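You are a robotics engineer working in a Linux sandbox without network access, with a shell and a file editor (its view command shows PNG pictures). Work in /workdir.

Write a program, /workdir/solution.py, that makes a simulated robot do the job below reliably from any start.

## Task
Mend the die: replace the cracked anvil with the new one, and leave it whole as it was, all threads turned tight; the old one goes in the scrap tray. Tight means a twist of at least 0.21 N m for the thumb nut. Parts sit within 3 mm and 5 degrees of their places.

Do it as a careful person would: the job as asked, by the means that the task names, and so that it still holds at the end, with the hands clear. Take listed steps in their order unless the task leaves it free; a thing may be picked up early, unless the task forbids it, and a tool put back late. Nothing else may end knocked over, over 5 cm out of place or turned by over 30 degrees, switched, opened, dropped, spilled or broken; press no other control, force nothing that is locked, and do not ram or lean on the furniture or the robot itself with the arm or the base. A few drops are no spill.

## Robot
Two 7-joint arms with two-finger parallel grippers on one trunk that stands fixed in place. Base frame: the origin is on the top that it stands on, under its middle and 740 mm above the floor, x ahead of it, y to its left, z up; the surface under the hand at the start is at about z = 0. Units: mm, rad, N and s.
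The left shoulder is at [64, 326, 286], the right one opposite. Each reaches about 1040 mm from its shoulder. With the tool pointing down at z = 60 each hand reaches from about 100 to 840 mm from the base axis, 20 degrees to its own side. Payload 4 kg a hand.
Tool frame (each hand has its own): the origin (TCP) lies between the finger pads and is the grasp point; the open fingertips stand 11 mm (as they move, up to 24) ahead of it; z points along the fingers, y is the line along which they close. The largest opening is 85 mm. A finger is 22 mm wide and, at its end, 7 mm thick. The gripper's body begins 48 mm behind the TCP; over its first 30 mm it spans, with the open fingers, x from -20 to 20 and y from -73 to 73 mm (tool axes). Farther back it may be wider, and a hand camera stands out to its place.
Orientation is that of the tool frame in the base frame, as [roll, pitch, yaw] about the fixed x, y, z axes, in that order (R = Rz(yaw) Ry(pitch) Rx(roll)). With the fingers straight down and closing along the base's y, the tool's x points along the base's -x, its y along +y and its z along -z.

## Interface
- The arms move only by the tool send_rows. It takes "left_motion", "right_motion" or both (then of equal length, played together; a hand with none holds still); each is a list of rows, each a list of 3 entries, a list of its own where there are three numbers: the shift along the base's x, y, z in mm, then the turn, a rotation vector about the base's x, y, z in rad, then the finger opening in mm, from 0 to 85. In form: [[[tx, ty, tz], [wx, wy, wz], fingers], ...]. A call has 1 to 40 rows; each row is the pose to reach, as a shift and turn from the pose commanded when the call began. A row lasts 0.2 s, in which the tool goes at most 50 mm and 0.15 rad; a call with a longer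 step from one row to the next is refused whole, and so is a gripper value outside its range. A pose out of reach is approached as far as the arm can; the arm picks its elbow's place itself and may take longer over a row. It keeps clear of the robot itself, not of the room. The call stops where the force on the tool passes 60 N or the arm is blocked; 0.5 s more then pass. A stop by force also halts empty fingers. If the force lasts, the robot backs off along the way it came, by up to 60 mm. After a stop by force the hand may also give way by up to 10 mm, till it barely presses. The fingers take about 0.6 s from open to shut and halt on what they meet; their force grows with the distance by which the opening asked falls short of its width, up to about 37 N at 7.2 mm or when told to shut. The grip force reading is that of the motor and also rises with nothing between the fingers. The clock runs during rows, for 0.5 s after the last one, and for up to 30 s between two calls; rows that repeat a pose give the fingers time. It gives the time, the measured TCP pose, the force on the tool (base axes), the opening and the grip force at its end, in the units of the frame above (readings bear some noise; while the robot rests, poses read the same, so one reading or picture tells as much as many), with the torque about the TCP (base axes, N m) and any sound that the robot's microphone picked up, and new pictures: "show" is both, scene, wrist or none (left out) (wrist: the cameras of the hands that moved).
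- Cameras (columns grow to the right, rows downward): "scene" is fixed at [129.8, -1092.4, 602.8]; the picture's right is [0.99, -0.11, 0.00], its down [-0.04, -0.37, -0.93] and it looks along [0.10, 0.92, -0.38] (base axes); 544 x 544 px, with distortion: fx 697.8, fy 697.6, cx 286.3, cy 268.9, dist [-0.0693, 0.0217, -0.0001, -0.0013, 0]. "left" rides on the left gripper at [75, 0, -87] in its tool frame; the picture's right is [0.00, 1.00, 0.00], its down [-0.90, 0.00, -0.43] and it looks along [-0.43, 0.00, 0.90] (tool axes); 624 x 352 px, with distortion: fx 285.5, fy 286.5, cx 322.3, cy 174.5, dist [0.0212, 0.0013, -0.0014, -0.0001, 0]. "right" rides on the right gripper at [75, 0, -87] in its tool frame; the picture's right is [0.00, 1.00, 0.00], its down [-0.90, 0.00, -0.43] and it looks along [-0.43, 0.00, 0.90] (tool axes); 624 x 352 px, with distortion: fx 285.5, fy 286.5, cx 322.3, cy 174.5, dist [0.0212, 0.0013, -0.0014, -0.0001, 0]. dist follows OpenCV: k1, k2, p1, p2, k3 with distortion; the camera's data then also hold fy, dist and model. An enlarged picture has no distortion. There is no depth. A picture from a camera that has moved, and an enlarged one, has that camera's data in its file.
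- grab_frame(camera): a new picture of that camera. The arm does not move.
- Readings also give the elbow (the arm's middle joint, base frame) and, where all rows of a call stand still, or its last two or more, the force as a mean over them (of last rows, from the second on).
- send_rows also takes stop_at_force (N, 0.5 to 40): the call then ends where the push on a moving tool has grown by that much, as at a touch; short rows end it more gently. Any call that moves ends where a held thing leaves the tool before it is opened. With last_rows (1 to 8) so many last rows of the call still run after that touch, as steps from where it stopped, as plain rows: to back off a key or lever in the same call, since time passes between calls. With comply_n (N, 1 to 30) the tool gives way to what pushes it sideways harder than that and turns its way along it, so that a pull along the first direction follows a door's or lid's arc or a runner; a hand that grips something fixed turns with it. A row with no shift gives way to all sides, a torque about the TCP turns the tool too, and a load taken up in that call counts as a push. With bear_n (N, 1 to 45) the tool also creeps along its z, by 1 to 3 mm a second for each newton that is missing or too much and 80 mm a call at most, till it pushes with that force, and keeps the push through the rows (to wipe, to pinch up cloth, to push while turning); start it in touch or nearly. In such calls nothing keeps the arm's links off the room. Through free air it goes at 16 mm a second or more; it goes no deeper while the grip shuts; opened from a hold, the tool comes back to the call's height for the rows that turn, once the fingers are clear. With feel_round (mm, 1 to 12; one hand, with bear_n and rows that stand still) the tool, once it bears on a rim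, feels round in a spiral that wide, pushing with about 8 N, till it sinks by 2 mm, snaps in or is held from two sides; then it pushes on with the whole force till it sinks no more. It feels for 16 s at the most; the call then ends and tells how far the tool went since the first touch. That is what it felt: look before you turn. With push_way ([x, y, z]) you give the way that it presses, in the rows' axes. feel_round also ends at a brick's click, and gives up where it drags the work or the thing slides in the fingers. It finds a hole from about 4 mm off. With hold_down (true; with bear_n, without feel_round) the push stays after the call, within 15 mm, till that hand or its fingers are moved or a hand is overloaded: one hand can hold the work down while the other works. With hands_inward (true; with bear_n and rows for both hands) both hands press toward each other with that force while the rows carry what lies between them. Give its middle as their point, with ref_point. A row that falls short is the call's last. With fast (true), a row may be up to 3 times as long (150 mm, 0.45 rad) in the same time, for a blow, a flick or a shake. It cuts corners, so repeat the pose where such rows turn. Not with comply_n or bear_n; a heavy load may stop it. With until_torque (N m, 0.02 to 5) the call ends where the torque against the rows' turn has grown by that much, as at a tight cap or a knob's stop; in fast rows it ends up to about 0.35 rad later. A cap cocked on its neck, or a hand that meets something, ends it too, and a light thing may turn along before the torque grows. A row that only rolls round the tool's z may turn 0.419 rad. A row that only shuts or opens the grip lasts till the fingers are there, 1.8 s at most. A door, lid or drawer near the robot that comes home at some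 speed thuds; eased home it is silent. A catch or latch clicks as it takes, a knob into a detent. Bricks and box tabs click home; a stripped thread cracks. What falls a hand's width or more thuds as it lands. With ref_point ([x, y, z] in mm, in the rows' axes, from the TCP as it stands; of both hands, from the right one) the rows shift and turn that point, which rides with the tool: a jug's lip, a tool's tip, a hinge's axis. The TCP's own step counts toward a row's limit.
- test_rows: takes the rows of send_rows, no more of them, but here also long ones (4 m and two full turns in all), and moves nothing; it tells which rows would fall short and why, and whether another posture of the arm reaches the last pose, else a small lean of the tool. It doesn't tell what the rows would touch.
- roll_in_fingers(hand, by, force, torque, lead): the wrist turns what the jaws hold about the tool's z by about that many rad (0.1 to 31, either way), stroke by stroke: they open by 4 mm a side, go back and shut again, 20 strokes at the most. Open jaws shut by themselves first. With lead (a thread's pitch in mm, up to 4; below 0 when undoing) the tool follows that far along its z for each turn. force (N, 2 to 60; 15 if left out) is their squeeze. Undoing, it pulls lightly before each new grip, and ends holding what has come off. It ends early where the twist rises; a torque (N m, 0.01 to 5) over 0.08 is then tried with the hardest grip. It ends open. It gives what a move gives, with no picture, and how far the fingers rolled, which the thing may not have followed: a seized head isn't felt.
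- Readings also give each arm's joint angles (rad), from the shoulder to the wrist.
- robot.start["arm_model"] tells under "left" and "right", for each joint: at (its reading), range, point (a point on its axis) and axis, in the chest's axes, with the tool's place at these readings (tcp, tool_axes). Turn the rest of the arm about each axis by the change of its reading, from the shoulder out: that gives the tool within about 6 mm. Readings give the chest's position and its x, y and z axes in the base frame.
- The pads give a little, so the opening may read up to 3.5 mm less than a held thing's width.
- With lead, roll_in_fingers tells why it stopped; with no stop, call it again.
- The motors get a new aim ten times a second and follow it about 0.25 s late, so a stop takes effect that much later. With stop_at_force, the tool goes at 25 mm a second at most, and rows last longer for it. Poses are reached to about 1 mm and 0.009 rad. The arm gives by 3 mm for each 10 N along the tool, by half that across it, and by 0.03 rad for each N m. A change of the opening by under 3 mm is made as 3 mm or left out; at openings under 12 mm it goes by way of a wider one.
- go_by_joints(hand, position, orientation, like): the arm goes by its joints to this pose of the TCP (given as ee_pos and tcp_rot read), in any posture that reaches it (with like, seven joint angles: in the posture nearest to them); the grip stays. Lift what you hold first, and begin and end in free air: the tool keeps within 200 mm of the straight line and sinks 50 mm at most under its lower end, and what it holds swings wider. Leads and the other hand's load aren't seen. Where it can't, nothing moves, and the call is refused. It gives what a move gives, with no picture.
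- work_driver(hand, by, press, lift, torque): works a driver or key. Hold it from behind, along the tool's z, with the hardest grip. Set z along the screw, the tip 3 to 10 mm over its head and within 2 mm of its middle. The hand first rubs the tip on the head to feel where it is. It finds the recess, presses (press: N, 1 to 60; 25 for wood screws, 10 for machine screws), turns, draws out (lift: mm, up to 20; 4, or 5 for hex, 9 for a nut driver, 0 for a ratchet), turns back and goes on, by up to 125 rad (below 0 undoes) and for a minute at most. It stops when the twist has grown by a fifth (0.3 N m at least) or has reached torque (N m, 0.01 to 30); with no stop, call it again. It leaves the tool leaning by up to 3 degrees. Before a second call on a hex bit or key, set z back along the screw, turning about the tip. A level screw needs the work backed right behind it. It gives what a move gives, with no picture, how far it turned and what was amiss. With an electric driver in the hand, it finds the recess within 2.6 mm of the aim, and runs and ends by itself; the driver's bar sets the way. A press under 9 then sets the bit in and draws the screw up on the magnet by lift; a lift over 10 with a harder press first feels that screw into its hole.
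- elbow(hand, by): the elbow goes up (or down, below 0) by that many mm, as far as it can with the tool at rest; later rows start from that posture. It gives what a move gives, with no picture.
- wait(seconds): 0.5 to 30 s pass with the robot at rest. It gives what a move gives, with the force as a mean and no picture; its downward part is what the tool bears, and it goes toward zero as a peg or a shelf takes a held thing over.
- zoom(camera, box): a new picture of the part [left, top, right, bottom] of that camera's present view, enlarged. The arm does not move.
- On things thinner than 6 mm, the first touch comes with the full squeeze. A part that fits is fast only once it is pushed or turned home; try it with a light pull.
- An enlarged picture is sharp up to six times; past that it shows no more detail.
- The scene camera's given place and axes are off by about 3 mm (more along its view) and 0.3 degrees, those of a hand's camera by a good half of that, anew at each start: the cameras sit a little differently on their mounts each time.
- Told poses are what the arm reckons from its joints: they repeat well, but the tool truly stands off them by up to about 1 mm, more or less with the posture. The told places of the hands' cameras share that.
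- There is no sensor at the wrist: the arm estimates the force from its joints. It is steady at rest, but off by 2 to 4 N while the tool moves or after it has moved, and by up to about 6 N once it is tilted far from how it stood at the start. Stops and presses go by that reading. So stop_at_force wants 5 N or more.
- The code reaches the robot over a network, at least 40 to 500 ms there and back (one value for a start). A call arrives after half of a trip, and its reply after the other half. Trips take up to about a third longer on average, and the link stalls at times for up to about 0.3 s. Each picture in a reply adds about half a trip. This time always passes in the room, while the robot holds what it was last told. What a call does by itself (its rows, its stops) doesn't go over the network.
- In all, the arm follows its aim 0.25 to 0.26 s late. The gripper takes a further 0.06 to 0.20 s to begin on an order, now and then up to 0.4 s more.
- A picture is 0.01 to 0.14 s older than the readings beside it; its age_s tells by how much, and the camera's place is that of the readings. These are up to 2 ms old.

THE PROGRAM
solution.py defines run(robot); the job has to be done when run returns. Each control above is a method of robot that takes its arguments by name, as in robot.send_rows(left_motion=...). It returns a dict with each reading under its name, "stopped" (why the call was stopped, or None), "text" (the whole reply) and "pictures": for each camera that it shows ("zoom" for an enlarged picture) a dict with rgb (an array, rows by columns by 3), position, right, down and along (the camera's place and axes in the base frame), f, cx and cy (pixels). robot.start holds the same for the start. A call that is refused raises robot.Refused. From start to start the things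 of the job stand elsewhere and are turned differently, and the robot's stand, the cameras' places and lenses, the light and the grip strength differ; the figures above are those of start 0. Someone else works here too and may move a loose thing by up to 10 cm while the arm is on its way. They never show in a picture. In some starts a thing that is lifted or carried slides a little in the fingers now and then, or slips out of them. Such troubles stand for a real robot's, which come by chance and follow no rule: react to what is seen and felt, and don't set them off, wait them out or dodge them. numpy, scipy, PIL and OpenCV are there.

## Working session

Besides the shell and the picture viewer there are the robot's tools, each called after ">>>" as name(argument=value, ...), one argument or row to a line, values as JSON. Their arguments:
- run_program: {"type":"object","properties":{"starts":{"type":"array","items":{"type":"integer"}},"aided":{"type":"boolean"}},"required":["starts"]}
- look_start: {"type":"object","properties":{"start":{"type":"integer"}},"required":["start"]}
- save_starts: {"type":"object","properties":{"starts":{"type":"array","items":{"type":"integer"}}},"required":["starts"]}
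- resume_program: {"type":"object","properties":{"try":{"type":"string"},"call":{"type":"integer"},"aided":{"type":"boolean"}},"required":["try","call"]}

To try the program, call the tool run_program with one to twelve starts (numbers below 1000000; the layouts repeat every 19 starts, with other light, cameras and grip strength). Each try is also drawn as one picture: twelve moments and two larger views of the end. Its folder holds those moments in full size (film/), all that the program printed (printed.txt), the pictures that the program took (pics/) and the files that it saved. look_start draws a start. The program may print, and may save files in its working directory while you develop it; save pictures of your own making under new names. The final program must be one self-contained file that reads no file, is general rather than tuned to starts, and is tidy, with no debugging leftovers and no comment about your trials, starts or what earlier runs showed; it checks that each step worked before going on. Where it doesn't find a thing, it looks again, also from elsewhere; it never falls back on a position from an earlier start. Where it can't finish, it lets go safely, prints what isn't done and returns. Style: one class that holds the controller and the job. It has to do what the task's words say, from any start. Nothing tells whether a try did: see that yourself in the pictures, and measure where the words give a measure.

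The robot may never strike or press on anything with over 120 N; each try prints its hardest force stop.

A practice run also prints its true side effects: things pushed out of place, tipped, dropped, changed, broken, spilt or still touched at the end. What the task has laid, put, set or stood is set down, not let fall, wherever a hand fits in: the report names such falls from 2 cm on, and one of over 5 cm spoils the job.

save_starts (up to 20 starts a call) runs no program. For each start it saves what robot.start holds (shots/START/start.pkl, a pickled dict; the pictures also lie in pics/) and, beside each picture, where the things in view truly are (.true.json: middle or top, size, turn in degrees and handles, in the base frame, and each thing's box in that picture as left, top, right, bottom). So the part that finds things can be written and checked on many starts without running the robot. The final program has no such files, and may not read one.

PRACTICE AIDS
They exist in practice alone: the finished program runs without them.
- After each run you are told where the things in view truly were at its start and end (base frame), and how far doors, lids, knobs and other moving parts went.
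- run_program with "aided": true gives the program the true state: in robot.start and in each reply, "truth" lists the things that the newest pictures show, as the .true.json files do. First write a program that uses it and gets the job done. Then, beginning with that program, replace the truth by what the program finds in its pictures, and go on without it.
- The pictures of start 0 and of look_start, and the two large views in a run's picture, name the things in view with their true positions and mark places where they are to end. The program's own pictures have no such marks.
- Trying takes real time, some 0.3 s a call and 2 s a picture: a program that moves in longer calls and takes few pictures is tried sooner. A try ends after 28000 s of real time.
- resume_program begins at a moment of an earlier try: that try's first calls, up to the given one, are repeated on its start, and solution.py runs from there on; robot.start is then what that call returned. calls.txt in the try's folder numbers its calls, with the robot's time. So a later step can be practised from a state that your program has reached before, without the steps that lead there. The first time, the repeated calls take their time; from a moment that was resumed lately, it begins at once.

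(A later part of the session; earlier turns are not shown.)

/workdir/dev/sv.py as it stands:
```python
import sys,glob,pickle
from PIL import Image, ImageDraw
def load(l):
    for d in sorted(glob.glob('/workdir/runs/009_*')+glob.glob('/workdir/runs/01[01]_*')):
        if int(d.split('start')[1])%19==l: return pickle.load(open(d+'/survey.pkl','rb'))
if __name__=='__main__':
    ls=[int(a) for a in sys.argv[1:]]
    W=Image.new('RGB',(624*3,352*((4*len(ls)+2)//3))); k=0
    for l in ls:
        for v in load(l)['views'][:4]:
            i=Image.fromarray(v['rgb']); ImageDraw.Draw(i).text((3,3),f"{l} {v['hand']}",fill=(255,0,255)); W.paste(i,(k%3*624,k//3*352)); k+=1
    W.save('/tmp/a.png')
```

```bash
cd /workdir && cat src/a_geom.py src/c_arm.py
```

```text
"""Mend the lead-forming die: swap the cracked anvil for the new one and rebuild the die.

Lengths are in mm, angles in rad, forces in N.  A pose is a 4 x 4 matrix in the base frame;
a part's own frame lies in the middle of its underside, with x along its long side.
"""
import contextlib
import itertools
from functools import lru_cache
from types import SimpleNamespace

import cv2
import numpy as np
from scipy.ndimage import maximum_filter1d
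from scipy.optimize import minimize
from scipy.spatial import ConvexHull
from scipy.spatial.distance import cdist
from scipy.spatial.transform import Rotation

PI = np.pi
UP = np.array([0.0, 0.0, 1.0])


# ---------------------------------------------------------------- poses

def wrap(angle):
    return (angle + PI) % (2 * PI) - PI


def pose_at(x=0.0, y=0.0, z=0.0, yaw=0.0, pitch=0.0, roll=0.0):
    pose = np.eye(4)
    pose[:3, :3] = Rotation.from_euler("xyz", [roll, pitch, yaw]).as_matrix()
    pose[:3, 3] = x, y, z
    return pose


def yaw_of(pose):
    return np.arctan2(pose[1, 0], pose[0, 0])


def pitch_of(pose):
    return -np.arcsin(np.clip(pose[2, 0], -1, 1))


def tilt_of(pose):
    return np.arccos(np.clip(pose[2, 2], -1, 1))


def shifted(pose, offset):
    pose = pose.copy()
    pose[:3, 3] += offset
    return pose


def nudged(pose, step, axes=np.eye(3)):
    """The pose shifted by step[:3] and turned about its own origin by step[3:], in these axes."""
    pose = shifted(pose, axes @ step[:3])
    pose[:3, :3] = Rotation.from_rotvec(axes @ step[3:]).as_matrix() @ pose[:3, :3]
    return pose


def apply(pose, points):
    return np.asarray(points, float) @ pose[:3, :3].T + pose[:3, 3]


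def apart(a, b):
    """Level distance between two poses."""
    return float(np.linalg.norm(a[:2, 3] - b[:2, 3]))


# ---------------------------------------------------------------- shapes

def rect(half_x, half_y, x=0.0, y=0.0):
    return np.array([[1, 1], [-1, 1], [-1, -1], [1, -1]]) * [half_x, half_y] + [x, y]


def ring(radius, x=0.0, y=0.0, corners=32):
    angles = np.arange(corners) * 2 * PI / corners
    return np.c_[x + radius * np.cos(angles), y + radius * np.sin(angles)]


def level(outline, z):
    return np.c_[outline, np.full(len(outline), z)]


def prism(outline, bottom, top):
    return np.r_[level(outline, bottom), level(outline, top)]


def skin(corners, step):
    """Points about a step apart all over the convex hull of the corners."""
    points = []
    for a, b, c in corners[ConvexHull(corners).simplices]:
        n = int(max(np.linalg.norm(b - a), np.linalg.norm(c - a), np.linalg.norm(c - b)) / step) + 1
        i, j = np.tril_indices(n + 1)
        points.append(a + np.outer(i - j, b - a) / n + np.outer(j, c - a) / n)
    points = np.concatenate(points)
    return points[np.unique(np.round(points * 2 / step), axis=0, return_index=True)[1]]


def trace(rim):
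    """Points along a closed rim or a single edge, and the direction at each."""
    points, ways = [], []
    for a, b in zip(rim, rim[1:] if len(rim) == 2 else np.roll(rim, -1, axis=0)):
        length = np.linalg.norm(b - a)
        n = int(length ** 0.65) if len(rim) <= 4 else 1
        points.append(a + np.outer((np.arange(n) + 0.5) / n, b - a))
        ways.append(np.tile((b - a) / length, (n, 1)))
    return np.concatenate(points), np.concatenate(ways)


def shape(solids, rims=(), colour=None):
    """A rigid thing as convex solids, with the sharp rims that show on it."""
    points, ways = map(np.concatenate, zip(*map(trace, rims))) if rims else (None, None)
    corners = np.concatenate(solids)
    return SimpleNamespace(
        solids=solids, planes=[ConvexHull(solid).equations for solid in solids], colour=colour,
        cloud=np.concatenate([skin(solid, 4.0) for solid in solids]), corners=corners,
        middle=(corners.min(0) + corners.max(0)) / 2, height=corners[:, 2].max(),
        rim_points=points, rim_ways=ways, round=False)


def fingertips(gap):
    """How far the fingertips stand ahead of the TCP at this opening."""
    return np.sqrt(57.15 ** 2 - (gap / 2 - 6.2) ** 2) - 33.15


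def holds_of(form, waist, depths, widths):
    """The ways to grip a shape, each with the tool's pose in the shape's frame.

    The fingers close across it, along it or over its top and bottom, for each of these three widths
    that is given, and their tips reach past the point at the waist's height by one of the depths.
    """
    jaws = [(0, pose_at(z=waist, yaw=spin)) for spin in (np.arange(6) * PI / 6 if form.round else [0])]
    jaws += [(1, pose_at(z=waist, yaw=PI / 2)), (2, pose_at(*form.middle, roll=PI / 2))]
    holds = []
    for (kind, frame), swing, flip in itertools.product(jaws, np.arange(-17, 19) * PI / 18, (0, PI)):
        approach = frame @ pose_at(pitch=swing, roll=PI) @ pose_at(yaw=flip)
        for depth in depths if widths[kind] else ():
            tool = shifted(approach, (depth - fingertips(widths[kind])) * approach[:3, 2])
            x, _, z = apply(np.linalg.inv(tool), form.cloud[::7]).T
            if not np.any((z < -44) & (abs(x) < 26) | (z < -66)):
                holds.append(SimpleNamespace(tool=tool, width=widths[kind], square=swing == 0 and kind < 2,
                                             cost=0.15 * (depths[0] - depth) + 0.6 * kind))
    return holds


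def part_shape(solids, rims, colour, grip, lies, rests, is_round=False, reversible=False):
    """The shape of a part that is handled.

    lies are the (pitch, roll) pairs in which it may be found after a fall, and rests the tilts
    at which it may be stood on the bench while it is turned upright again.
    """
    form = shape(solids, rims, colour)
    form.round, form.reversible, form.rests = is_round, reversible, (0, *rests)
    form.attitudes = [pose_at(pitch=pitch, roll=roll) for pitch, roll in ((0, 0), *lies)]
    form.holds = holds_of(form, **grip)
    return form


def anvil_shape(colour):
    base = prism(rect(23, 17), 0.5, 18)
    return part_shape(
        [prism(rect(23, 17), 0, 18), np.r_[prism(rect(15, 11), 18, 25.5), level(rect(13.5, 9.5), 27)]],
        [base[:4], base[4:], *(base[k::4] for k in range(4)), level(rect(15, 11), 25.5), level(rect(13.5, 9.5), 27)],
        colour, dict(waist=9, depths=(5, 2, -1, -3), widths=(34, 46, None)),
        lies=((PI / 2, 0), (0, PI / 2), (PI, 0)), rests=(PI / 2, PI))


PILLARS = (-62.0, 62.0)
STUD_TOP = 101.0
POCKET_RIM = 24.0
TRAY_FLOOR = 4.0
THREAD_PITCH = 1.25
THREAD_LENGTH = 7.5
NUT_WIDTH = 29.5

SHOE = shape(
    [prism(rect(90, 48), 0, POCKET_RIM)]
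    + [prism(ring(6, x, corners=12), POCKET_RIM, 80) for x in PILLARS]
    + [prism(ring(4, x, corners=12), 80, STUD_TOP) for x in PILLARS],
    [level(rect(90, 48), POCKET_RIM), level(rect(23.65, 17.65), POCKET_RIM)]
    + [level(ring(3, x, corners=16), STUD_TOP) for x in PILLARS], "steel")
NEW_ANVIL = anvil_shape("steel")
OLD_ANVIL = anvil_shape("brown")
STRIPPER = part_shape(
    [prism(rect(78, 25), 0, 6)],
    [level(rect(78, 25), 6), level(rect(16.2, 12.2), 6)] + [level(ring(6.7, x), 6) for x in PILLARS],
    "yellow", dict(waist=3, depths=(8, 2.3), widths=(50, None, 6)),
    lies=((0.3, 0), (0, 0.5), (0, 1.1)), rests=(0.75,), reversible=True)
SPRING = part_shape(
    [prism(ring(11, corners=16), 0, 32)], [level(ring(10.6), 32), level(ring(6.8), 32), level(ring(11), 0)],
    "blue", dict(waist=16, depths=(4, 1, -2), widths=(22, None, 32)),
    lies=((PI / 2, 0),), rests=(PI / 2,), is_round=True, reversible=True)
PUNCH = part_shape(
    [prism(rect(78, 25), 16, 30), prism(rect(15, 11), 0, 16)],
    [level(rect(78, 25), 30)] + [level(ring(6.7, x), 30) for x in PILLARS],
    "red", dict(waist=23, depths=(10, 5, 1, -2), widths=(50, None, None)),
    lies=((0.25, 0), (0, 0.85), (0, PI / 2), (PI / 2, 0), (PI, 0)), rests=(PI / 2, PI))
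NUT = part_shape(
    [prism(ring(15, corners=16), 5, 16), prism(ring(9, corners=16), 0, 5)],
    [level(ring(14.55), 16), level(ring(4.3), 16), level(ring(14.55), 5), level(ring(8.7), 0), level(ring(4.3), 0)],
    "black", dict(waist=10.5, depths=(7.3, 4, 1), widths=(NUT_WIDTH, None, 16)),
    lies=((PI / 2, 0), (PI, 0)), rests=(PI / 2, PI), is_round=True)
TRAY = shape(
    [prism(rect(62, 52), 0, TRAY_FLOOR)]
    + [prism(rect(1.5, 53, x=x), 0, 28) for x in (-63.5, 63.5)]
    + [prism(rect(63, 1.5, y=y), 0, 28) for y in (-53.5, 53.5)], colour="red")
LEAFLET = shape(
    [np.r_[level(rect(210, 2, y=-95), 0), level(rect(210, 2, y=46), 265)],
     prism(rect(210, 96), 0, 3),
     np.r_[level(rect(130, 95), 0), level(rect(130, 2, y=10), 205)]], colour="paper")

SHOULDERS = {"left": np.array([60.0, 330.0, 286.0]), "right": np.array([60.0, -330.0, 286.0])}
SIDES = {"left": -1, "right": 1}
CAMERA_IN_TOOL = pose_at(75, 0, -87, 0, -0.445) @ pose_at(yaw=PI / 2)
UPPER_ARM, FOREARM, WRIST_TO_TCP = 420.8, 314.4, 309.5
ROBOT_BODY = shape(
    [prism(ring(44, corners=12), 0, 105), prism(rect(90, 28, x=-25), 95, 130),
     np.r_[level(ring(18, corners=8), 120), level(ring(18, x=-150, corners=8), 620)]]
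    + [prism(ring(50, *at[:2], corners=12), 0, 340) for at in SHOULDERS.values()])


@lru_cache(maxsize=None)
def hand_shape(gap):
    """The fingers (first four solids), the gripper's body and what rides on it, in the tool frame."""
    tip, pad = fingertips(gap), gap / 2
    solids = []
    for side in (-1, 1):
        def slab(half_x, inner, outer, z):
            return level(rect(half_x, (outer - inner) / 2, y=side * (outer + inner) / 2), z)
        solids += [np.r_[slab(11, pad, pad + 7, tip), slab(11, pad, pad + 12, tip - 38)],
                   np.r_[slab(13, pad + 2, pad + 14, tip - 36), slab(19, pad + 1, pad + 27, tip - 53),
                         slab(20, 8, max(pad + 31, 62), -78)]]
    solids += [prism(rect(20, 40), -78, -48), prism(ring(46, corners=12), -WRIST_TO_TCP - 45, -78),
               prism(rect(28, 22, x=64), -108, -72), prism(rect(12, 25, x=-50), -112, -68),
               prism(rect(30, 48, x=55), -175, -135)]
    steps = [5.0, 8.0] * 2 + [12.0] * 5
    return SimpleNamespace(solids=solids, corners=np.concatenate(solids),
                           cloud=np.concatenate([skin(solid, step) for solid, step in zip(solids, steps)]))


def standing(form, attitude):
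    """The attitude, shifted so that the shape stands on z = 0 with its middle over the origin."""
    return shifted(attitude, -np.r_[apply(attitude, form.middle)[:2], apply(attitude, form.corners)[:, 2].min()])


def distinct(form, entries):
    """Of entries that begin with a score and a pose, the best for each different lie of the shape, best first."""
    kept = []
    for entry in sorted(entries, key=lambda entry: -entry[0]):
        corners = apply(entry[1], form.corners)
        if all(cdist(corners, apply(other[1], form.corners)).min(1).max() > 3.5 for other in kept):
            kept.append(entry)
    return kept


def tidied(form, pose):
    """The same lie of a shape, told as near to upright as its symmetry allows and snapped to the bench."""
    middle = apply(pose, form.middle)
    if form.reversible and pose[2, 2] < 0:
        pose = pose @ pose_at(roll=PI)
    if tilt_of(pose) < 0.05:
        turn = pose_at(yaw=yaw_of(pose))
    elif form.round:
        turn = pose_at(yaw=np.arctan2(pose[1, 2], pose[0, 2]), pitch=tilt_of(pose))
    else:
        turn = shifted(pose, -pose[:3, 3])
    pose = pose_at(*middle) @ turn @ pose_at(*-form.middle)
    lowest = apply(pose, form.corners)[:, 2].min()
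    return shifted(pose, -lowest * UP) if lowest < 2.5 else pose


# ---------------------------------------------------------------- arms and the map of the bench

TWIST_LIMIT = 2.8
STROKE_LIMIT = 2.6
LEAN_LIMIT = 0.92
CELL = 2.0
MAP_CORNER = np.array([-400.0, -1000.0])
MAP_PLACES = np.stack(np.meshgrid(np.arange(900), np.arange(1000)), axis=-1) * CELL + MAP_CORNER


def cells(points):
    return (points[..., :2] - MAP_CORNER) / CELL


def on_map(view, mask, height):
    """Which places of the map, at this height, lie in the masked part of the view."""
    corners = np.float32([[0, 0], [0, 300], [600, 300], [600, 0]])
    places = np.float32([cells(unproject(view, corner, height)) for corner in corners])
    warp = cv2.getPerspectiveTransform(corners, places)
    return cv2.warpPerspective(mask.view(np.uint8), warp, MAP_PLACES.shape[1::-1], flags=cv2.INTER_NEAREST) > 0


def polar(hand, tool):
    """A tool pose as seen from the shoulder: bearing, distance, twist from the bearing, pitch and roll."""
    x, y = tool[:2, 3] - SHOULDERS[hand][:2]
    bearing = np.arctan2(y, x)
    roll = np.arctan2(-tool[2, 1], -tool[2, 2])
    return np.array([bearing, np.hypot(x, y), wrap(yaw_of(tool) - bearing), pitch_of(tool), roll])


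def from_polar(hand, bearing, distance, twist, pitch=0.0, roll=0.0):
    x, y = SHOULDERS[hand][:2] + distance * np.array([np.cos(bearing), np.sin(bearing)])
    return pose_at(x, y, 0, bearing + twist, pitch, PI + roll)


def lean_of(tool):
    return PI - tilt_of(tool)


def effort(hand, tool, rise=0.0):
    """How awkward a tool pose, and that much over it, is for the arm; infinite where it is out of reach."""
    span = tool[:3, 3] - WRIST_TO_TCP * tool[:3, 2] - SHOULDERS[hand]
    stretch = np.linalg.norm(span)
    bearing, _, twist, _, _ = polar(hand, tool)
    if not 262 < stretch < 726 or abs(twist) > TWIST_LIMIT or abs(bearing) > 2.6:
        return np.inf
    at_wrist = np.arccos((FOREARM ** 2 + stretch ** 2 - UPPER_ARM ** 2) / (2 * FOREARM * stretch))
    slope = np.arcsin(span[2] / stretch) - at_wrist
    forearm = np.r_[np.cos(slope) * span[:2] / np.linalg.norm(span[:2]), np.sin(slope)]
    if forearm @ tool[:3, 2] < np.cos(2.0):
        return np.inf
    cost = (max(0, stretch - 620) + max(0, 340 - stretch)) / 50 + 5 * lean_of(tool) + 0.1 * abs(twist)
    return max(cost, effort(hand, shifted(tool, rise * UP))) if rise else cost


def resting(form, grip, width):
    """The attitude nearest to upright in which a shape that is held thus can be stood on the bench."""
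    tool = np.linalg.inv(grip)
    axis = np.cross(UP, tool[:3, 2])
    for tilt in form.rests:
        turn = tilt * axis / max(np.linalg.norm(axis), 1e-9)
        attitude = standing(form, nudged(np.eye(4), np.r_[0, 0, 0, turn]))
        lowest = min(apply(attitude @ tool, hand_shape(gap).corners)[:, 2].min() for gap in (width, width + 10))
        if lean_of(attitude @ tool) < LEAN_LIMIT and lowest > 0:
            return attitude
    return None


def taut(heights):
    """The heights of a string pulled tight over these."""
    held = []
    for k, height in enumerate(heights):
        while len(held) > 1 and ((heights[held[-1]] - heights[held[-2]]) * (k - held[-2])
                                 <= (height - heights[held[-2]]) * (held[-1] - held[-2])):
            held.pop()
        held.append(k)
    return np.interp(range(len(heights)), held, heights[held])


def between(a, b):
    """The shift and turn, in base axes, that lead from one pose to another."""
    return np.r_[b[:3, 3] - a[:3, 3], Rotation.from_matrix(b[:3, :3] @ a[:3, :3].T).as_rotvec()]


def as_rows(start, poses, opening):
    """Rows for the robot that lead through the poses, with the turn carried on past half a circle."""
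    rows, last = [], np.zeros(3)
    for pose in poses:
        step = between(start, pose)
        turn = step[3:]
        other_way = turn * (1 - 2 * PI / max(np.linalg.norm(turn), 1e-9))
        last = min(turn, other_way, key=lambda way: np.linalg.norm(way - last)) if last @ last > 4 else turn
        rows.append([step[:3].tolist(), last.tolist(), float(opening)])
    return rows
```

```bash
cd /workdir && cat src/b_vision.py src/z_dev.py; cat dev/build.sh dev/sm.sh dev/lg.sh dev/t4.py
```

```text
# ---------------------------------------------------------------- pictures

NEAREST_SEEN = 20.0


def as_view(picture):
    camera = np.eye(4)
    camera[:3] = np.array([picture[key] for key in ("right", "down", "along", "position")]).T
    return SimpleNamespace(rgb=picture["rgb"], camera=camera, f=picture["f"],
                           centre=np.array([picture["cx"], picture["cy"]]))


def project(view, points, camera=None):
    camera = view.camera if camera is None else camera
    seen = (points - camera[:3, 3]) @ camera[:3, :3]
    return view.centre + view.f * seen[..., :2] / np.maximum(seen[..., 2:], 1.0)


def unproject(view, pixel, z):
    ray = view.camera[:3, :3] @ np.r_[(np.asarray(pixel) - view.centre) / view.f, 1.0]
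    return view.camera[:3, 3] + ray * (z - view.camera[2, 3]) / min(ray[2], -1e-3)


def pixels_per_mm(view, point):
    return view.f / max((point - view.camera[:3, 3]) @ view.camera[:3, 2], 30.0)


def sample(image, places, outside=0):
    """The image's values nearest to these (column, row) places."""
    col, row = np.moveaxis(np.rint(places).astype(int), -1, 0)
    height, width = image.shape[:2]
    values = image[row.clip(0, height - 1), col.clip(0, width - 1)]
    values[(col < 0) | (col >= width) | (row < 0) | (row >= height)] = outside
    return values


def disc(radius):
    return cv2.getStructuringElement(cv2.MORPH_ELLIPSE, (2 * int(radius) + 1,) * 2)


def grown(mask, by):
    return cv2.dilate(mask.astype(np.uint8), disc(by)) > 0


def opened(mask):
    return cv2.morphologyEx(mask.astype(np.uint8), cv2.MORPH_OPEN, np.ones((3, 3), np.uint8)) > 0


def silhouette(view, solids, pose):
    mask = np.zeros(view.rgb.shape[:2], np.uint8)
    for solid in solids:
        corners = apply(pose, solid)
        depth = (corners - view.camera[:3, 3]) @ view.camera[:3, 2] - NEAREST_SEEN
        if depth.min() < 0:
            front, back = np.nonzero(np.outer(depth >= 0, depth < 0))
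            cuts = (depth[front] / (depth[front] - depth[back]))[:, None]
            corners = np.r_[corners[depth >= 0], corners[front] + cuts * (corners[back] - corners[front])]
        if len(corners):
            cv2.fillConvexPoly(mask, cv2.convexHull(np.int32(project(view, corners) * 8)), 1, shift=3)
    return mask.view(bool)


def colour_masks(rgb):
    """Sorts the pixels by hue, and the greys by their brightness against the green bench."""
    red, green, blue = np.moveaxis(cv2.GaussianBlur(rgb.astype(np.float32), (0, 0), 0.8) + 2, -1, 0)
    bench = (red < 0.87 * green) & (blue < 0.9 * green)
    shade = np.maximum(red, green) / (np.median(green[bench]) if bench.any() else 100.0)
    grey = ~bench & (red < 1.3 * green) & (blue < 1.12 * green)
    over_bench = np.zeros(bench.shape, np.uint8)
    if opened(bench).any():
        cv2.fillConvexPoly(over_bench, cv2.convexHull(cv2.findNonZero(opened(bench).view(np.uint8))), 1)
    return {"bench": bench, "floor": over_bench == 0, "paper": ~bench, "shade": shade,
            "red": (red > 2.3 * green) & (shade > 0.6),
            "yellow": (red > 1.15 * green) & (red < 1.9 * green) & (blue < 0.4 * green) & (shade > 0.8),
            "brown": (red > 1.25 * green) & (red < 2.4 * green) & (shade < 1.4),
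            "blue": (blue > 1.12 * green) & (blue > 1.3 * red),
            "black": grey & (shade < 0.72), "steel": grey & (shade >= 0.72)}


def climb(score, start, steps):
    """Searches for the highest score, varying the values by about these steps."""
    best, scale = np.array(start, float), np.eye(len(start))[np.flatnonzero(steps)] * steps
    simplex = np.r_[np.eye(len(scale)), np.zeros((1, len(scale)))]
    for size in (1.0, -0.5):
        best += minimize(lambda move: -score(best + move @ scale), simplex[-1], method="Nelder-Mead",
                         options=dict(initial_simplex=size * simplex, xatol=0.06, fatol=np.inf)).x @ scale
    return best


def silhouette_fit(views, evidence, form, pose):
    """From 0 to 1, how well a shape in this pose fills a patch of its colour, no more and no less."""
    hits, misses, shown = 0, 1, 0.0
    for view, weights in zip(views, evidence):
        inside = silhouette(view, form.solids, pose)
        around = grown(inside, min(25, 2 + 0.2 * np.sqrt(inside.sum()))) & ~inside
        counted = weights[inside & (weights != 0)]
        hits += np.count_nonzero(counted == 1)
        misses += np.sum(1 - counted) / 2 + np.count_nonzero(weights[around] == 1)
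        whole = cv2.contourArea(cv2.convexHull(np.float32(project(view, apply(pose, form.corners)))))
        shown += len(counted) / max(whole, 1.0)
    return hits / (hits + misses) * min(1.0, shown / (0.3 * min(len(views), 4)))


def match_silhouette(views, evidence, form, attitudes, heights, relief):
    """Poses in which the shape covers blobs of its colour, as (fit, pose) pairs.

    It is tried standing in each attitude at the first height, and at the others where the relief
    could bear it; with several attitudes it may also end askew.
    """
    stride = np.ptp(form.corners, axis=0).max() / 8

    def placed(at, attitude):
        return nudged(pose_at(*at[:4]), np.r_[0, 0, 0, at[4:], 0]) @ attitude @ pose_at(*-form.middle)

    def gain(at, attitude):
        pose = placed(at, attitude)
        return sum(weights[silhouette(view, form.solids, pose)].sum() for view, weights in zip(views, evidence))

    def refined(at, attitude, steps):
        at = climb(lambda trial: gain(trial, attitude), at, steps)
        return gain(at, attitude), at, attitude

    found = []
    for view, weights in zip(views, evidence):
        _, _, stats, middles = cv2.connectedComponentsWithStats(opened(weights == 1).view(np.uint8))
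        for area, middle in zip(stats[1:, cv2.CC_STAT_AREA], middles[1:]):
            expected = silhouette(view, form.solids, pose_at(*unproject(view, middle, heights[0]))).sum()
            if not 0.12 * expected < area < 4 * expected or any(
                    fit > 0.6 and sample(silhouette(view, form.solids, pose), middle[None]) for fit, pose in found):
                continue
            trials = []
            for attitude, height in itertools.product(attitudes, heights):
                place = unproject(view, middle, height + apply(standing(form, attitude), form.middle)[2])
                if height == heights[0] or sample(relief, cells(place + level(ring(8), 0))).max() > height - 3:
                    start = max((np.r_[place, yaw, 0, 0] for yaw in np.arange(12) * PI / 6),
                                key=lambda at: gain(at, attitude))
                    trials += [refined(start + (0, 0, 0, turn, 0, 0), attitude, [stride, stride, 0, 0.2, 0, 0])
                               for turn in np.arange(4) * PI / 2 if gain(start, attitude) > 0]
            if len(attitudes) > 1:
                best = distinct(form, [(trial[0], placed(*trial[1:]), trial) for trial in trials])
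                trials += [refined(*trial[1:], [stride / 2] * 3 + [0.15] * 3) for _, _, trial in best[:5]]
            poses = [placed(*trial[1:]) for trial in trials]
            found += [(silhouette_fit(views, evidence, form, pose), pose) for pose in poses]
    return found


def blocked(points, eye, form, pose):
    """Which points a shape in this pose hides from the eye."""
    inverse = np.linalg.inv(pose)
    start, end = apply(inverse, points), apply(inverse, eye)
    hidden = np.zeros(len(points), bool)
    for planes in form.planes:
        near = start @ planes[:, :3].T + planes[:, 3] + 0.05
        far = planes[:, :3] @ end + planes[:, 3] + 0.05
        cross = near / np.where(near == far, 1e-9, near - far)
        enter = np.where(near > 0, np.where(far > 0, 2.0, cross), 0.0).max(1)
        leave = np.where(far > 0, cross, 1.0).min(1)
        hidden |= enter < leave
    return hidden


def edge_offsets(view, pixels, normals, reach):
    """Along each normal, the offset of the likeliest edge within reach, and whether there is one."""
    steps = np.arange(-reach - 2, reach + 2.01, 0.5)
    along = normals[:, ::-1] * [-1, 1]
    profile = np.mean([
        cv2.remap(view.fine, np.float32((pixels + k * along)[:, None] + steps[:, None] * normals[:, None]),
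                  None, cv2.INTER_LINEAR, borderMode=cv2.BORDER_REPLICATE) for k in (-1.5, 0, 1.5)], axis=0)
    slope = np.linalg.norm(profile[:, 4:] - profile[:, :-4], axis=2) / 2
    steps = steps[3:-3]
    before, here, after = slope[:, :-2], slope[:, 1:-1], slope[:, 2:]
    peak = (here >= before) & (here >= after) & (here > 3.0)
    merit = np.sqrt(here) * np.exp(-(steps / reach) ** 2) * peak
    best = np.arange(len(pixels)), merit.argmax(1)
    curve = np.minimum(before[best] - 2 * here[best] + after[best], -1e-6)
    return steps[best[1]] + (0.25 * (before[best] - after[best]) / curve).clip(-0.25, 0.25), peak[best]


def match_edges(views, rims, frame, spread, start):
    """Fits a rigid body's rims to the edges in the views.

    rims holds, for each view, the points and directions that show in it.  The twelve unknowns are
    the body's shift and turn in the given frame, then the camera's in its own axes; spread gives
    the likely size of each, or 0 to fix it.  Returns them and the share of points on an edge.
    """
    def image(view, points, state):
        motion = nudged(frame, state[:6], frame[:3, :3]) @ np.linalg.inv(frame)
        return project(view, apply(motion, points), nudged(view.camera, state[6:], view.camera[:3, :3]))

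    state, free = np.array(start, float), np.flatnonzero(spread)
    prior = 1 / np.asarray(spread, float)[free] ** 2
    scale = pixels_per_mm(views[0], frame[:3, 3])
    for reach in np.geomspace(max(4.0, 3.0 * scale), 2.5, 5):
        slopes, offsets = [], []
        for view, (points, ways) in zip(views, rims):
            pixels = image(view, points, state)
            normals = (image(view, points + 0.1 * ways, state) - pixels)[:, ::-1] * [-1, 1]
            normals /= np.linalg.norm(normals, axis=1, keepdims=True)
            offset, found = edge_offsets(view, pixels, normals, reach)
            moves = [image(view, points, state + 1e-4 * np.eye(12)[k]) - pixels for k in free]
            slopes.append((np.array(moves) * normals).sum(2).T[found] / 1e-4)
            offsets.append(offset[found])
        slopes, offsets = np.concatenate(slopes), np.concatenate(offsets)
        change = np.zeros(len(free))
        for _ in range(8):
            weights = 0.5 / (1 + ((offsets - slopes @ change) / (reach / 4)) ** 2)
            change = np.linalg.solve((slopes.T * weights) @ slopes + np.diag(prior),
                                     (slopes.T * weights) @ offsets - prior * state[free])
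        state[free] += change
    on_edge = np.abs(offsets - slopes @ change) < max(1.0, 0.2 * scale)
    return state, on_edge.sum() / sum(len(points) for points, _ in rims)


# ======================= DEV ONLY
import traceback, pickle, time, builtins, os, json, random, glob
CFG = json.load(open("/workdir/dev/cfg.json"))
LOG = open("log.txt", "w")
def log(*a):
    LOG.write(" ".join(np.array2string(np.round(x, 1) + 0.0, separator=",", max_line_width=300, suppress_small=True).replace(" ", "").replace(".,", ",").replace(".]", "]") if isinstance(x, np.ndarray) else (f"{x:.2f}" if isinstance(x, float) else str(x)) for x in a) + "\n"); LOG.flush()
def brief(p):
    return None if p is None else np.r_[p[:3, 3], np.degrees([yaw_of(p), min(tilt_of(p), 999) if p[2, 2] > -0.5 or abs(p[2, 3]) < 0 else tilt_of(p)])]
def mid(item, p=None):
    p = item.pose if p is None else p
    return None if p is None else np.r_[apply(p, item.shape.middle), np.degrees([yaw_of(p), tilt_of(p)])]
class Spy:
    def __init__(s, robot):
        s.r = robot; s.start = robot.start; s.Refused = robot.Refused; s.n = 0; s.truth = None; s.t = 0
    def __getattr__(s, name):
        def call(**k):
            s.n += 1
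            try: r = getattr(s.r, name)(**k)
            except s.Refused as e:
                log("REFUSED", name, e); raise
            if r.get("truth"): s.truth = r["truth"]
            s.t = r.get("time_s", s.t)
            if name == "test_rows" and "fall short" in r["text"]: log("#", s.n, "test_rows:", r["text"][:160].replace("\n", " "))
            return r
        return call
FIELDS = "lenses hand aims openings mount_errors grip width free clutter".split()
class Dev(DieMender):
    pics = 0; drop_at = None; stepno = 0; skip = 0; drops = 0; quiet = False
    def command(self, control, ends_at=None, **k):
        key = self.hand + "_motion"
        if control == "send_rows" and self.held and self.drop_at is not None and "bear_n" not in k:
            n = max(0, int((self.drop_at - self.robot.t) / 0.2))
            if n < len(k[key]):
                rows = [list(r) for r in k[key][:n + 3]]
                for r in rows[n:]: r[2] = self.width + 6
                self.drop_at = None; self.drops += 1; log("CHAOS drop", self.held.name, mid(self.held))
                self.robot.send_rows(**{key: rows + rows[-1:]})
                self.command("send_rows", None, **{key: [[[0, 0, 0], [0, 0, 0], 0]]})
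                return "chaos"
        try:
            return super().command(control, ends_at, **k)
        finally:
            r, h = self.reading, self.hand
            extra = [l[:120] for l in r["text"].split("\n") if not l.startswith(("left", "right", "chest", "time_s"))]
            extra = ["TOUCH" if "force on the tool changed" in l else l for l in extra]
            log("#", self.robot.n, f"t{r['time_s']:.0f}", h[0], control[:4].replace("send", ""), len(k.get(key, [])), k.get("stop_at_force", ""), np.r_[self.tool()[:3, 3], np.degrees([yaw_of(self.tool()), lean_of(self.tool())])], "F", np.array(r[h + "_ft_force"]), "g", round(self.gap, 1), *(["T", float(r[h + "_ft_torque"][2])] if self.stepno > 17 else []), *extra)
    def lift(self):
        if CFG.get("chaos") and self.reading[self.hand + "_finger_gap"] > 3 and self.lifted != (self.stepno, self.held.name):
            self.lifted = (self.stepno, self.held.name); self.drop_at = None
            if self.rng.random() < CFG["chaos"] and any(w in self.held.name for w in CFG.get("only", [""])):
                self.drop_at = self.robot.t + self.rng.uniform(*CFG.get("when", (1.5, 6)))
        super().lift()
    lifted = None
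    def follow(self, w, *a, **k):
        s = super().follow(w, *a, **k); d = between(self.aim, self.tool())
        if len(w) > 2 and not s and (np.linalg.norm(d[:3]) > 2.2 or np.linalg.norm(d[3:]) > 0.015): log("DRIFT", d[:3], np.degrees(d[3:]))
        return s
    def check_die(self):
        super().check_die()
        for nut in self.nuts[::-1] if CFG.get("breakaway") else ():
            self.approach_nut(nut, 0); self.close_on(nut, NUT_WIDTH); log("BREAKAWAY")
            for k in range(14): self.send([[[0, 0, 0], [0, 0, 0.025], 0]], nudged(self.aim, np.r_[0, 0, 0, 0, 0, 0.025]))
            self.back_off(); break
    def back_off(self):
        self.drop_at = None; super().back_off()
    def look(self, item=None):
        v = super().look(item); Dev.pics += 1; v.id = Dev.pics
        pickle.dump(dict(rgb=v.rgb, camera=v.camera, f=v.f, centre=v.centre, tool=self.tool(), gap=self.gap, zoomed=item is not None, held=self.held and self.held.name, truth=self.robot.truth, poses={t.name: t.pose for t in self.things}, on_die=[t.name for t in self.things if t.on_die]), open(f"v{v.id:03d}.pkl", "wb"))
        return v
    def true_of(self, item):
        key = {"die": "die shoe", "new anvil": "anvil", "leaflet": "die leaflet"}.get(item.name, item.name.rstrip(" 12").replace("spring", "die spring"))
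        c = [t for t in self.robot.truth or [] if t["name"] == key and "tilt" in t]
        at = (item.last_pose if item.pose is None else item.pose)[:3, 3]
        c.sort(key=lambda t: np.hypot(*(np.array(t["centre"][:2]) - at[:2])))
        return "".join(f"true[{','.join(str(int(x)) for x in (*t['centre'], t['yaw'], t['tilt']))}]" for t in c[:1])
    def draw(self, v, items, motion, text):
        im = v.rgb.copy(); im[v.fingers] //= 2
        for it in items:
            if it.pose is None: continue
            cs, _ = cv2.findContours(silhouette(v, it.shape.solids, motion @ it.pose).astype(np.uint8), cv2.RETR_EXTERNAL, cv2.CHAIN_APPROX_SIMPLE)
            cv2.drawContours(im, cs, -1, (0, 255, 255), 1)
            if it.shape.rim_points is not None:
                for u, w in project(v, apply(motion @ it.pose, it.shape.rim_points)):
                    if 0 <= u < im.shape[1] - 1 and 0 <= w < im.shape[0] - 1: cv2.circle(im, (int(round(u * 8)), int(round(w * 8))), 8, (255, 0, 255), -1, shift=3)
        cv2.putText(im, f"{v.id} {items[0].name} {text}", (4, 14), 0, 0.5, (255, 255, 255))
        cv2.imwrite(f"m{v.id:03d}.jpg", im[..., ::-1])
    def match(self, views, items, spread, axes=np.eye(3)):
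        share, motion, mount = super().match(views, items, spread, axes)
        if self.quiet: self.notes.append(f"{share:.2f}/{np.degrees(tilt_of(items[0].pose)):.0f}")
        else:
            log("MEAS", [v.id for v in views], items[0].name, float(share), mid(items[0], motion @ items[0].pose), self.true_of(items[0]), *(("mount", mount[:3], np.degrees(mount[3:]) * 10) if mount.any() else ()))
            self.draw(views[-1], items, motion, f"{share:.2f}")
        return share, motion, mount
    def measure_grip(self):
        g = self.grip; ok = super().measure_grip(); log("GRIP", self.held.name, ok, self.grip[:3, 3] - g[:3, 3], float(np.degrees(pitch_of(self.grip) - pitch_of(g)))); return ok
    def candidates(self, item, views, *a, **k):
        t0 = time.process_time(); f = super().candidates(item, views, *a, **k); self.views = views
        log("CAND", [v.id for v in views], item.name, *[x for s, p in f[:1] for x in (float(s), mid(item, p))], [f"{s:.2f}/{np.degrees(tilt_of(p)):.0f}" for s, p in f[1:5]], self.true_of(item), f"{time.process_time()-t0:.0f}s")
        return f
    def spot(self, item, views):
        ok = super().spot(item, views)
        for v in views: self.draw(v, [item], np.eye(4), "spot")
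        return ok
    def inspect(self, part):
        if not part.doubtful: return
        self.use(self.nearest_hand(part.pose[:3, 3])); self.quiet = True; self.notes = []; self.views = []
        try: super().inspect(part)
        finally:
            self.quiet = False; log("INSP", part.name, mid(part), self.true_of(part), "on_die" * part.on_die, *self.notes)
            for v in self.views: self.draw(v, [part], np.eye(4), "inspect")
    def grasps(self, part, onward, hands):
        t0 = time.process_time(); g = super().grasps(part, onward, hands)
        log("GRASP", part.name, len(g), *[x for o in g[:1] for x in (o.hand, float(o.cost), o.hold.width, "direct" * bool(o.direct), "lean", round(np.degrees(lean_of(part.pose @ o.hold.tool))), "swing", round(np.degrees(lean_of(o.hold.tool))))], f"{time.process_time()-t0:.0f}s"); return g
    def persist(self, step, *parts):
        self.stepno += 1
        if self.stepno < self.skip: return True
        log("STEP", self.stepno, step.__name__, *[p.name for p in parts], "#", self.robot.n, f"t{self.robot.t:.0f}")
        st = {k: getattr(self, k) for k in FIELDS}; st["things"] = [{k: v for k, v in vars(t).items() if k != "shape"} for t in self.things]
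        st["clutter"] = self.clutter.astype(np.uint16); st["n"] = self.robot.n; st["lenses"] = {h: self.lenses[h] for h in SIDES}
        import gzip; pickle.dump(st, gzip.open(f"st{self.stepno:02d}.pkl", "wb"))
        if self.stepno > CFG.get("last", 99): return False
        return super().persist(step, *parts)
def print(*a):
    log("PRINT", *a)
    if not str(a[0]).startswith("Setback"): builtins.print(str(a[0])[:70])
def run(robot):
    spy = Spy(robot); st = None
    if CFG.get("resume"):
        import gzip; r, k = CFG["resume"]; st = pickle.load(gzip.open(f"/workdir/runs/{r}/st{k:02d}.pkl"))
        spy.start = dict(robot.start, pictures=st["lenses"]); spy.n = st["n"]; spy.t = robot.start["time_s"]
    d = Dev(spy); d.rng = random.Random(str(robot.start["left_ee_pos"]) + str(robot.start["pictures"].get("scene", {}).get("f") if robot.start.get("pictures") else 0) + str(CFG.get("seed", 0)))
    if st:
        for key in FIELDS: setattr(d, key, st[key])
        d.clutter = d.clutter.astype(np.float32); d.skip = k
        for t, v in zip(d.things, st["things"]): vars(t).update(v)
    try: d.mend()
    except Exception: log(traceback.format_exc()); builtins.print(traceback.format_exc()[-300:])
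    log("END", spy.t, spy.n, f"cpu {time.process_time():.0f}")
#!/bin/bash
# build.sh dev|final ['{cfg json}']
cd /workdir/src
echo "${2:-{\}}" > ../dev/cfg.json
if [ "$1" = final ]; then cat a_geom.py b_vision.py c_arm.py d_class.py > ../solution.py
else cat a_geom.py b_vision.py c_arm.py d_class.py z_dev.py | sed "s|^CFG = json.load.*|CFG = json.loads('''$(cat ../dev/cfg.json)''')|" > ../solution.py; fi
python -m py_compile ../solution.py && wc -l ../solution.py
#!/bin/bash
for d in /workdir/runs/$1_*; do echo "== ${d##*_} $(grep END $d/log.txt)"; awk '/^STEP/{s=$2} /^(PRINT|REFUSED|Traceback|CHAOS|DRIFT|[A-Za-z]*Error)/{print s": "$0}' $d/log.txt | sed 's/PRINT //; s/Setback: //' | cut -c1-${W:-90} | uniq -c | sed 's/^ *1 / /; s/^ */ /' | head -${N:-14}; done
#!/bin/bash
# lg.sh RUN 'from' 'to' : compact log
sed -n "/$2/,/${3:-ZZZZ}/p" /workdir/runs/$1/log.txt | sed -e 's/ err \[[^]]*\]//' -e 's/ q3,7 [^ ]*//' -e 's/stopped in row \([0-9]*\) (.* hand): the force on the tool changed.*/TOUCH\1/' -e 's/-0\.\]/0]/g' -e 's/ T [-0-9.]*//' -e 's/ [0-9.]*s$//' -e 's/^ *//' -e 's/ send//' | cut -c1-${W:-200}
from lib import *
import sv
class Fake:
    Refused=Exception
    def __init__(s):
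        s.start={f'{h}_{k}':v for h in('left','right') for k,v in(('ee_pos',[400,0,300]),('tcp_rot',[PI,0,0]),('finger_gap',85))}; s.start['pictures']={}
def mk(p):
    v=as_view(p); v.colours=colour_masks(v.rgb); v.fine=v.rgb.astype(np.float32)
    tool=pose_at(*p['pos'],*p['rot'][::-1]); v.fingers=grown(silhouette(v,hand_shape(85).solids[:4],tool),1.8*pixels_per_mm(v,tool[:3,3])); v.covered=v.fingers.copy(); return v
def surveyed(l,verbose=True):
    d=sv.load(l); T={t['name']:t for t in d['truth'] if 'centre' in t}; V=[mk(p) for p in d['views'][:4]]
    m=DieMender(Fake()); n=[0]; log=[]
    def ov(a): n[0]+=1; return list(V) if n[0]==1 else []
    m.overview=ov; m.use=lambda h:setattr(m,'hand',h)
    oc=m.candidates
    def cand(item,*a,**k):
        f=oc(item,*a,**k); oth=[s for s,p in f[1:] if apart(p,f[0][1])>25]
        log.append(f"{item.name[:5]} {f[0][0] if f else 0:.2f}/{max(oth+[0]):.2f}"); return f
    m.candidates=cand
    t0=time.time(); m.survey(); out=[]
    for name,it in(('scrap tray',m.tray),('die shoe',m.shoe),('die leaflet',m.leaflet),('anvil',m.new_anvil)):
        if it.pose is None: out.append('NONE'); continue
        if name in T:
            e=it.pose[:2,3]-T[name]['centre'][:2]; k=1 if it is m.leaflet else 2; ey=np.degrees(wrap(k*(yaw_of(it.pose)-np.radians(T[name]['yaw'])))/k)
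            out.append(f"e{np.hypot(*e):.0f},{ey:.0f}")
        else: out.append(f"@{it.pose[0,3]:.0f},{it.pose[1,3]:.0f}")
    if verbose: print(l,n[0],' '.join(log[:4]),'|',*out,m.hand,f"clut{(m.clutter>0).sum()} {time.time()-t0:.1f}s")
    return m,V,T
if __name__=='__main__':
    for l in map(int,sys.argv[1:]) if sys.argv[1:] else range(19): surveyed(l)
```

```bash
cd /workdir && dev/build.sh dev '{"breakaway":1}' && cd dev && timeout 560 python t4.py 2>&1 | tail -22
```

```text
1716 ../solution.py
0 1 scrap 0.87/0.44 punch 0.79/0.00 leafl 0.90/0.00 new a 0.65/0.00 | e4,0 e4,0 e3,-1 e6,0 right clut1814 2.5s
1 1 scrap 0.84/0.43 punch 0.81/0.00 leafl 0.86/0.44 new a 0.74/0.29 | e1,-0 e0,1 e2,0 e2,-2 right clut4910 3.0s
2 1 scrap 0.79/0.48 punch 0.83/0.00 leafl 0.89/0.64 new a 0.76/0.00 | @39,-148 e1,0 e1,-1 e2,0 left clut5515 2.9s
3 1 scrap 0.83/0.44 punch 0.78/0.00 leafl 0.90/0.63 new a 0.58/0.00 | e2,-0 e2,1 e3,-0 e3,-0 right clut1162 2.6s
4 1 scrap 0.85/0.36 punch 0.70/0.00 leafl 0.89/0.00 new a 0.68/0.00 | @156,-118 e1,-2 e7,-0 e2,1 right clut1018 2.1s
5 1 scrap 0.83/0.42 punch 0.74/0.00 leafl 0.89/0.51 new a 0.75/0.30 | e5,0 e2,1 e3,0 e4,0 right clut961 2.6s
6 1 scrap 0.87/0.43 punch 0.77/0.00 leafl 0.82/0.40 new a 0.80/0.32 | e4,-0 e2,-1 e4,0 e4,-2 left clut1487 2.7s
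7 1 scrap 0.81/0.45 punch 0.83/0.00 leafl 0.92/0.62 new a 0.83/0.29 | e1,-0 e1,-0 e4,0 e2,-0 right clut4798 3.2s
8 1 scrap 0.88/0.42 punch 0.78/0.00 leafl 0.89/0.40 new a 0.83/0.38 | e3,-0 e1,0 e3,-0 e3,-1 left clut5083 3.4s
9 1 scrap 0.86/0.45 punch 0.81/0.00 leafl 0.89/0.61 new a 0.75/0.00 | e1,1 e2,0 e3,1 e2,1 right clut2020 2.7s
10 1 scrap 0.81/0.46 punch 0.78/0.00 leafl 0.88/0.00 new a 0.56/0.00 | e1,1 e1,-0 e7,0 e5,1 right clut1184 2.7s
11 1 scrap 0.86/0.44 punch 0.81/0.00 leafl 0.84/0.00 new a 0.82/0.00 | e2,-0 e1,-0 e3,-0 e1,-0 left clut3044 2.9s
12 1 scrap 0.94/0.39 punch 0.76/0.00 leafl 0.87/0.52 new a 0.78/0.31 | e1,0 e1,-0 e2,0 e2,-1 right clut15637 3.0s
13 1 scrap 0.72/0.33 punch 0.71/0.00 leafl 0.82/0.41 new a 0.67/0.00 | @946,-57 e2,0 e4,0 e1,-1 right clut1683 2.5s
14 1 scrap 0.90/0.47 punch 0.82/0.00 leafl 0.83/0.00 new a 0.76/0.00 | e0,-0 e2,0 e1,1 e1,0 left clut36092 3.1s
15 1 scrap 0.82/0.43 punch 0.80/0.00 leafl 0.89/0.61 new a 0.79/0.00 | e5,1 e2,0 e8,1 e4,-0 right clut5008 3.1s
16 1 scrap 0.73/0.44 punch 0.80/0.00 leafl 0.83/0.00 new a 0.62/0.00 | @915,-157 e1,1 e1,1 e6,3 right clut1637 2.9s
17 1 scrap 0.74/0.42 punch 0.77/0.00 leafl 0.80/0.50 new a 0.61/0.00 | @862,-133 e2,-0 e4,-0 e8,2 right clut1471 2.5s
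18 1 scrap 0.88/0.48 punch 0.83/0.00 leafl 0.77/0.46 new a 0.74/0.00 | e3,2 e2,-0 e2,0 e4,2 right clut1875 2.7s
```

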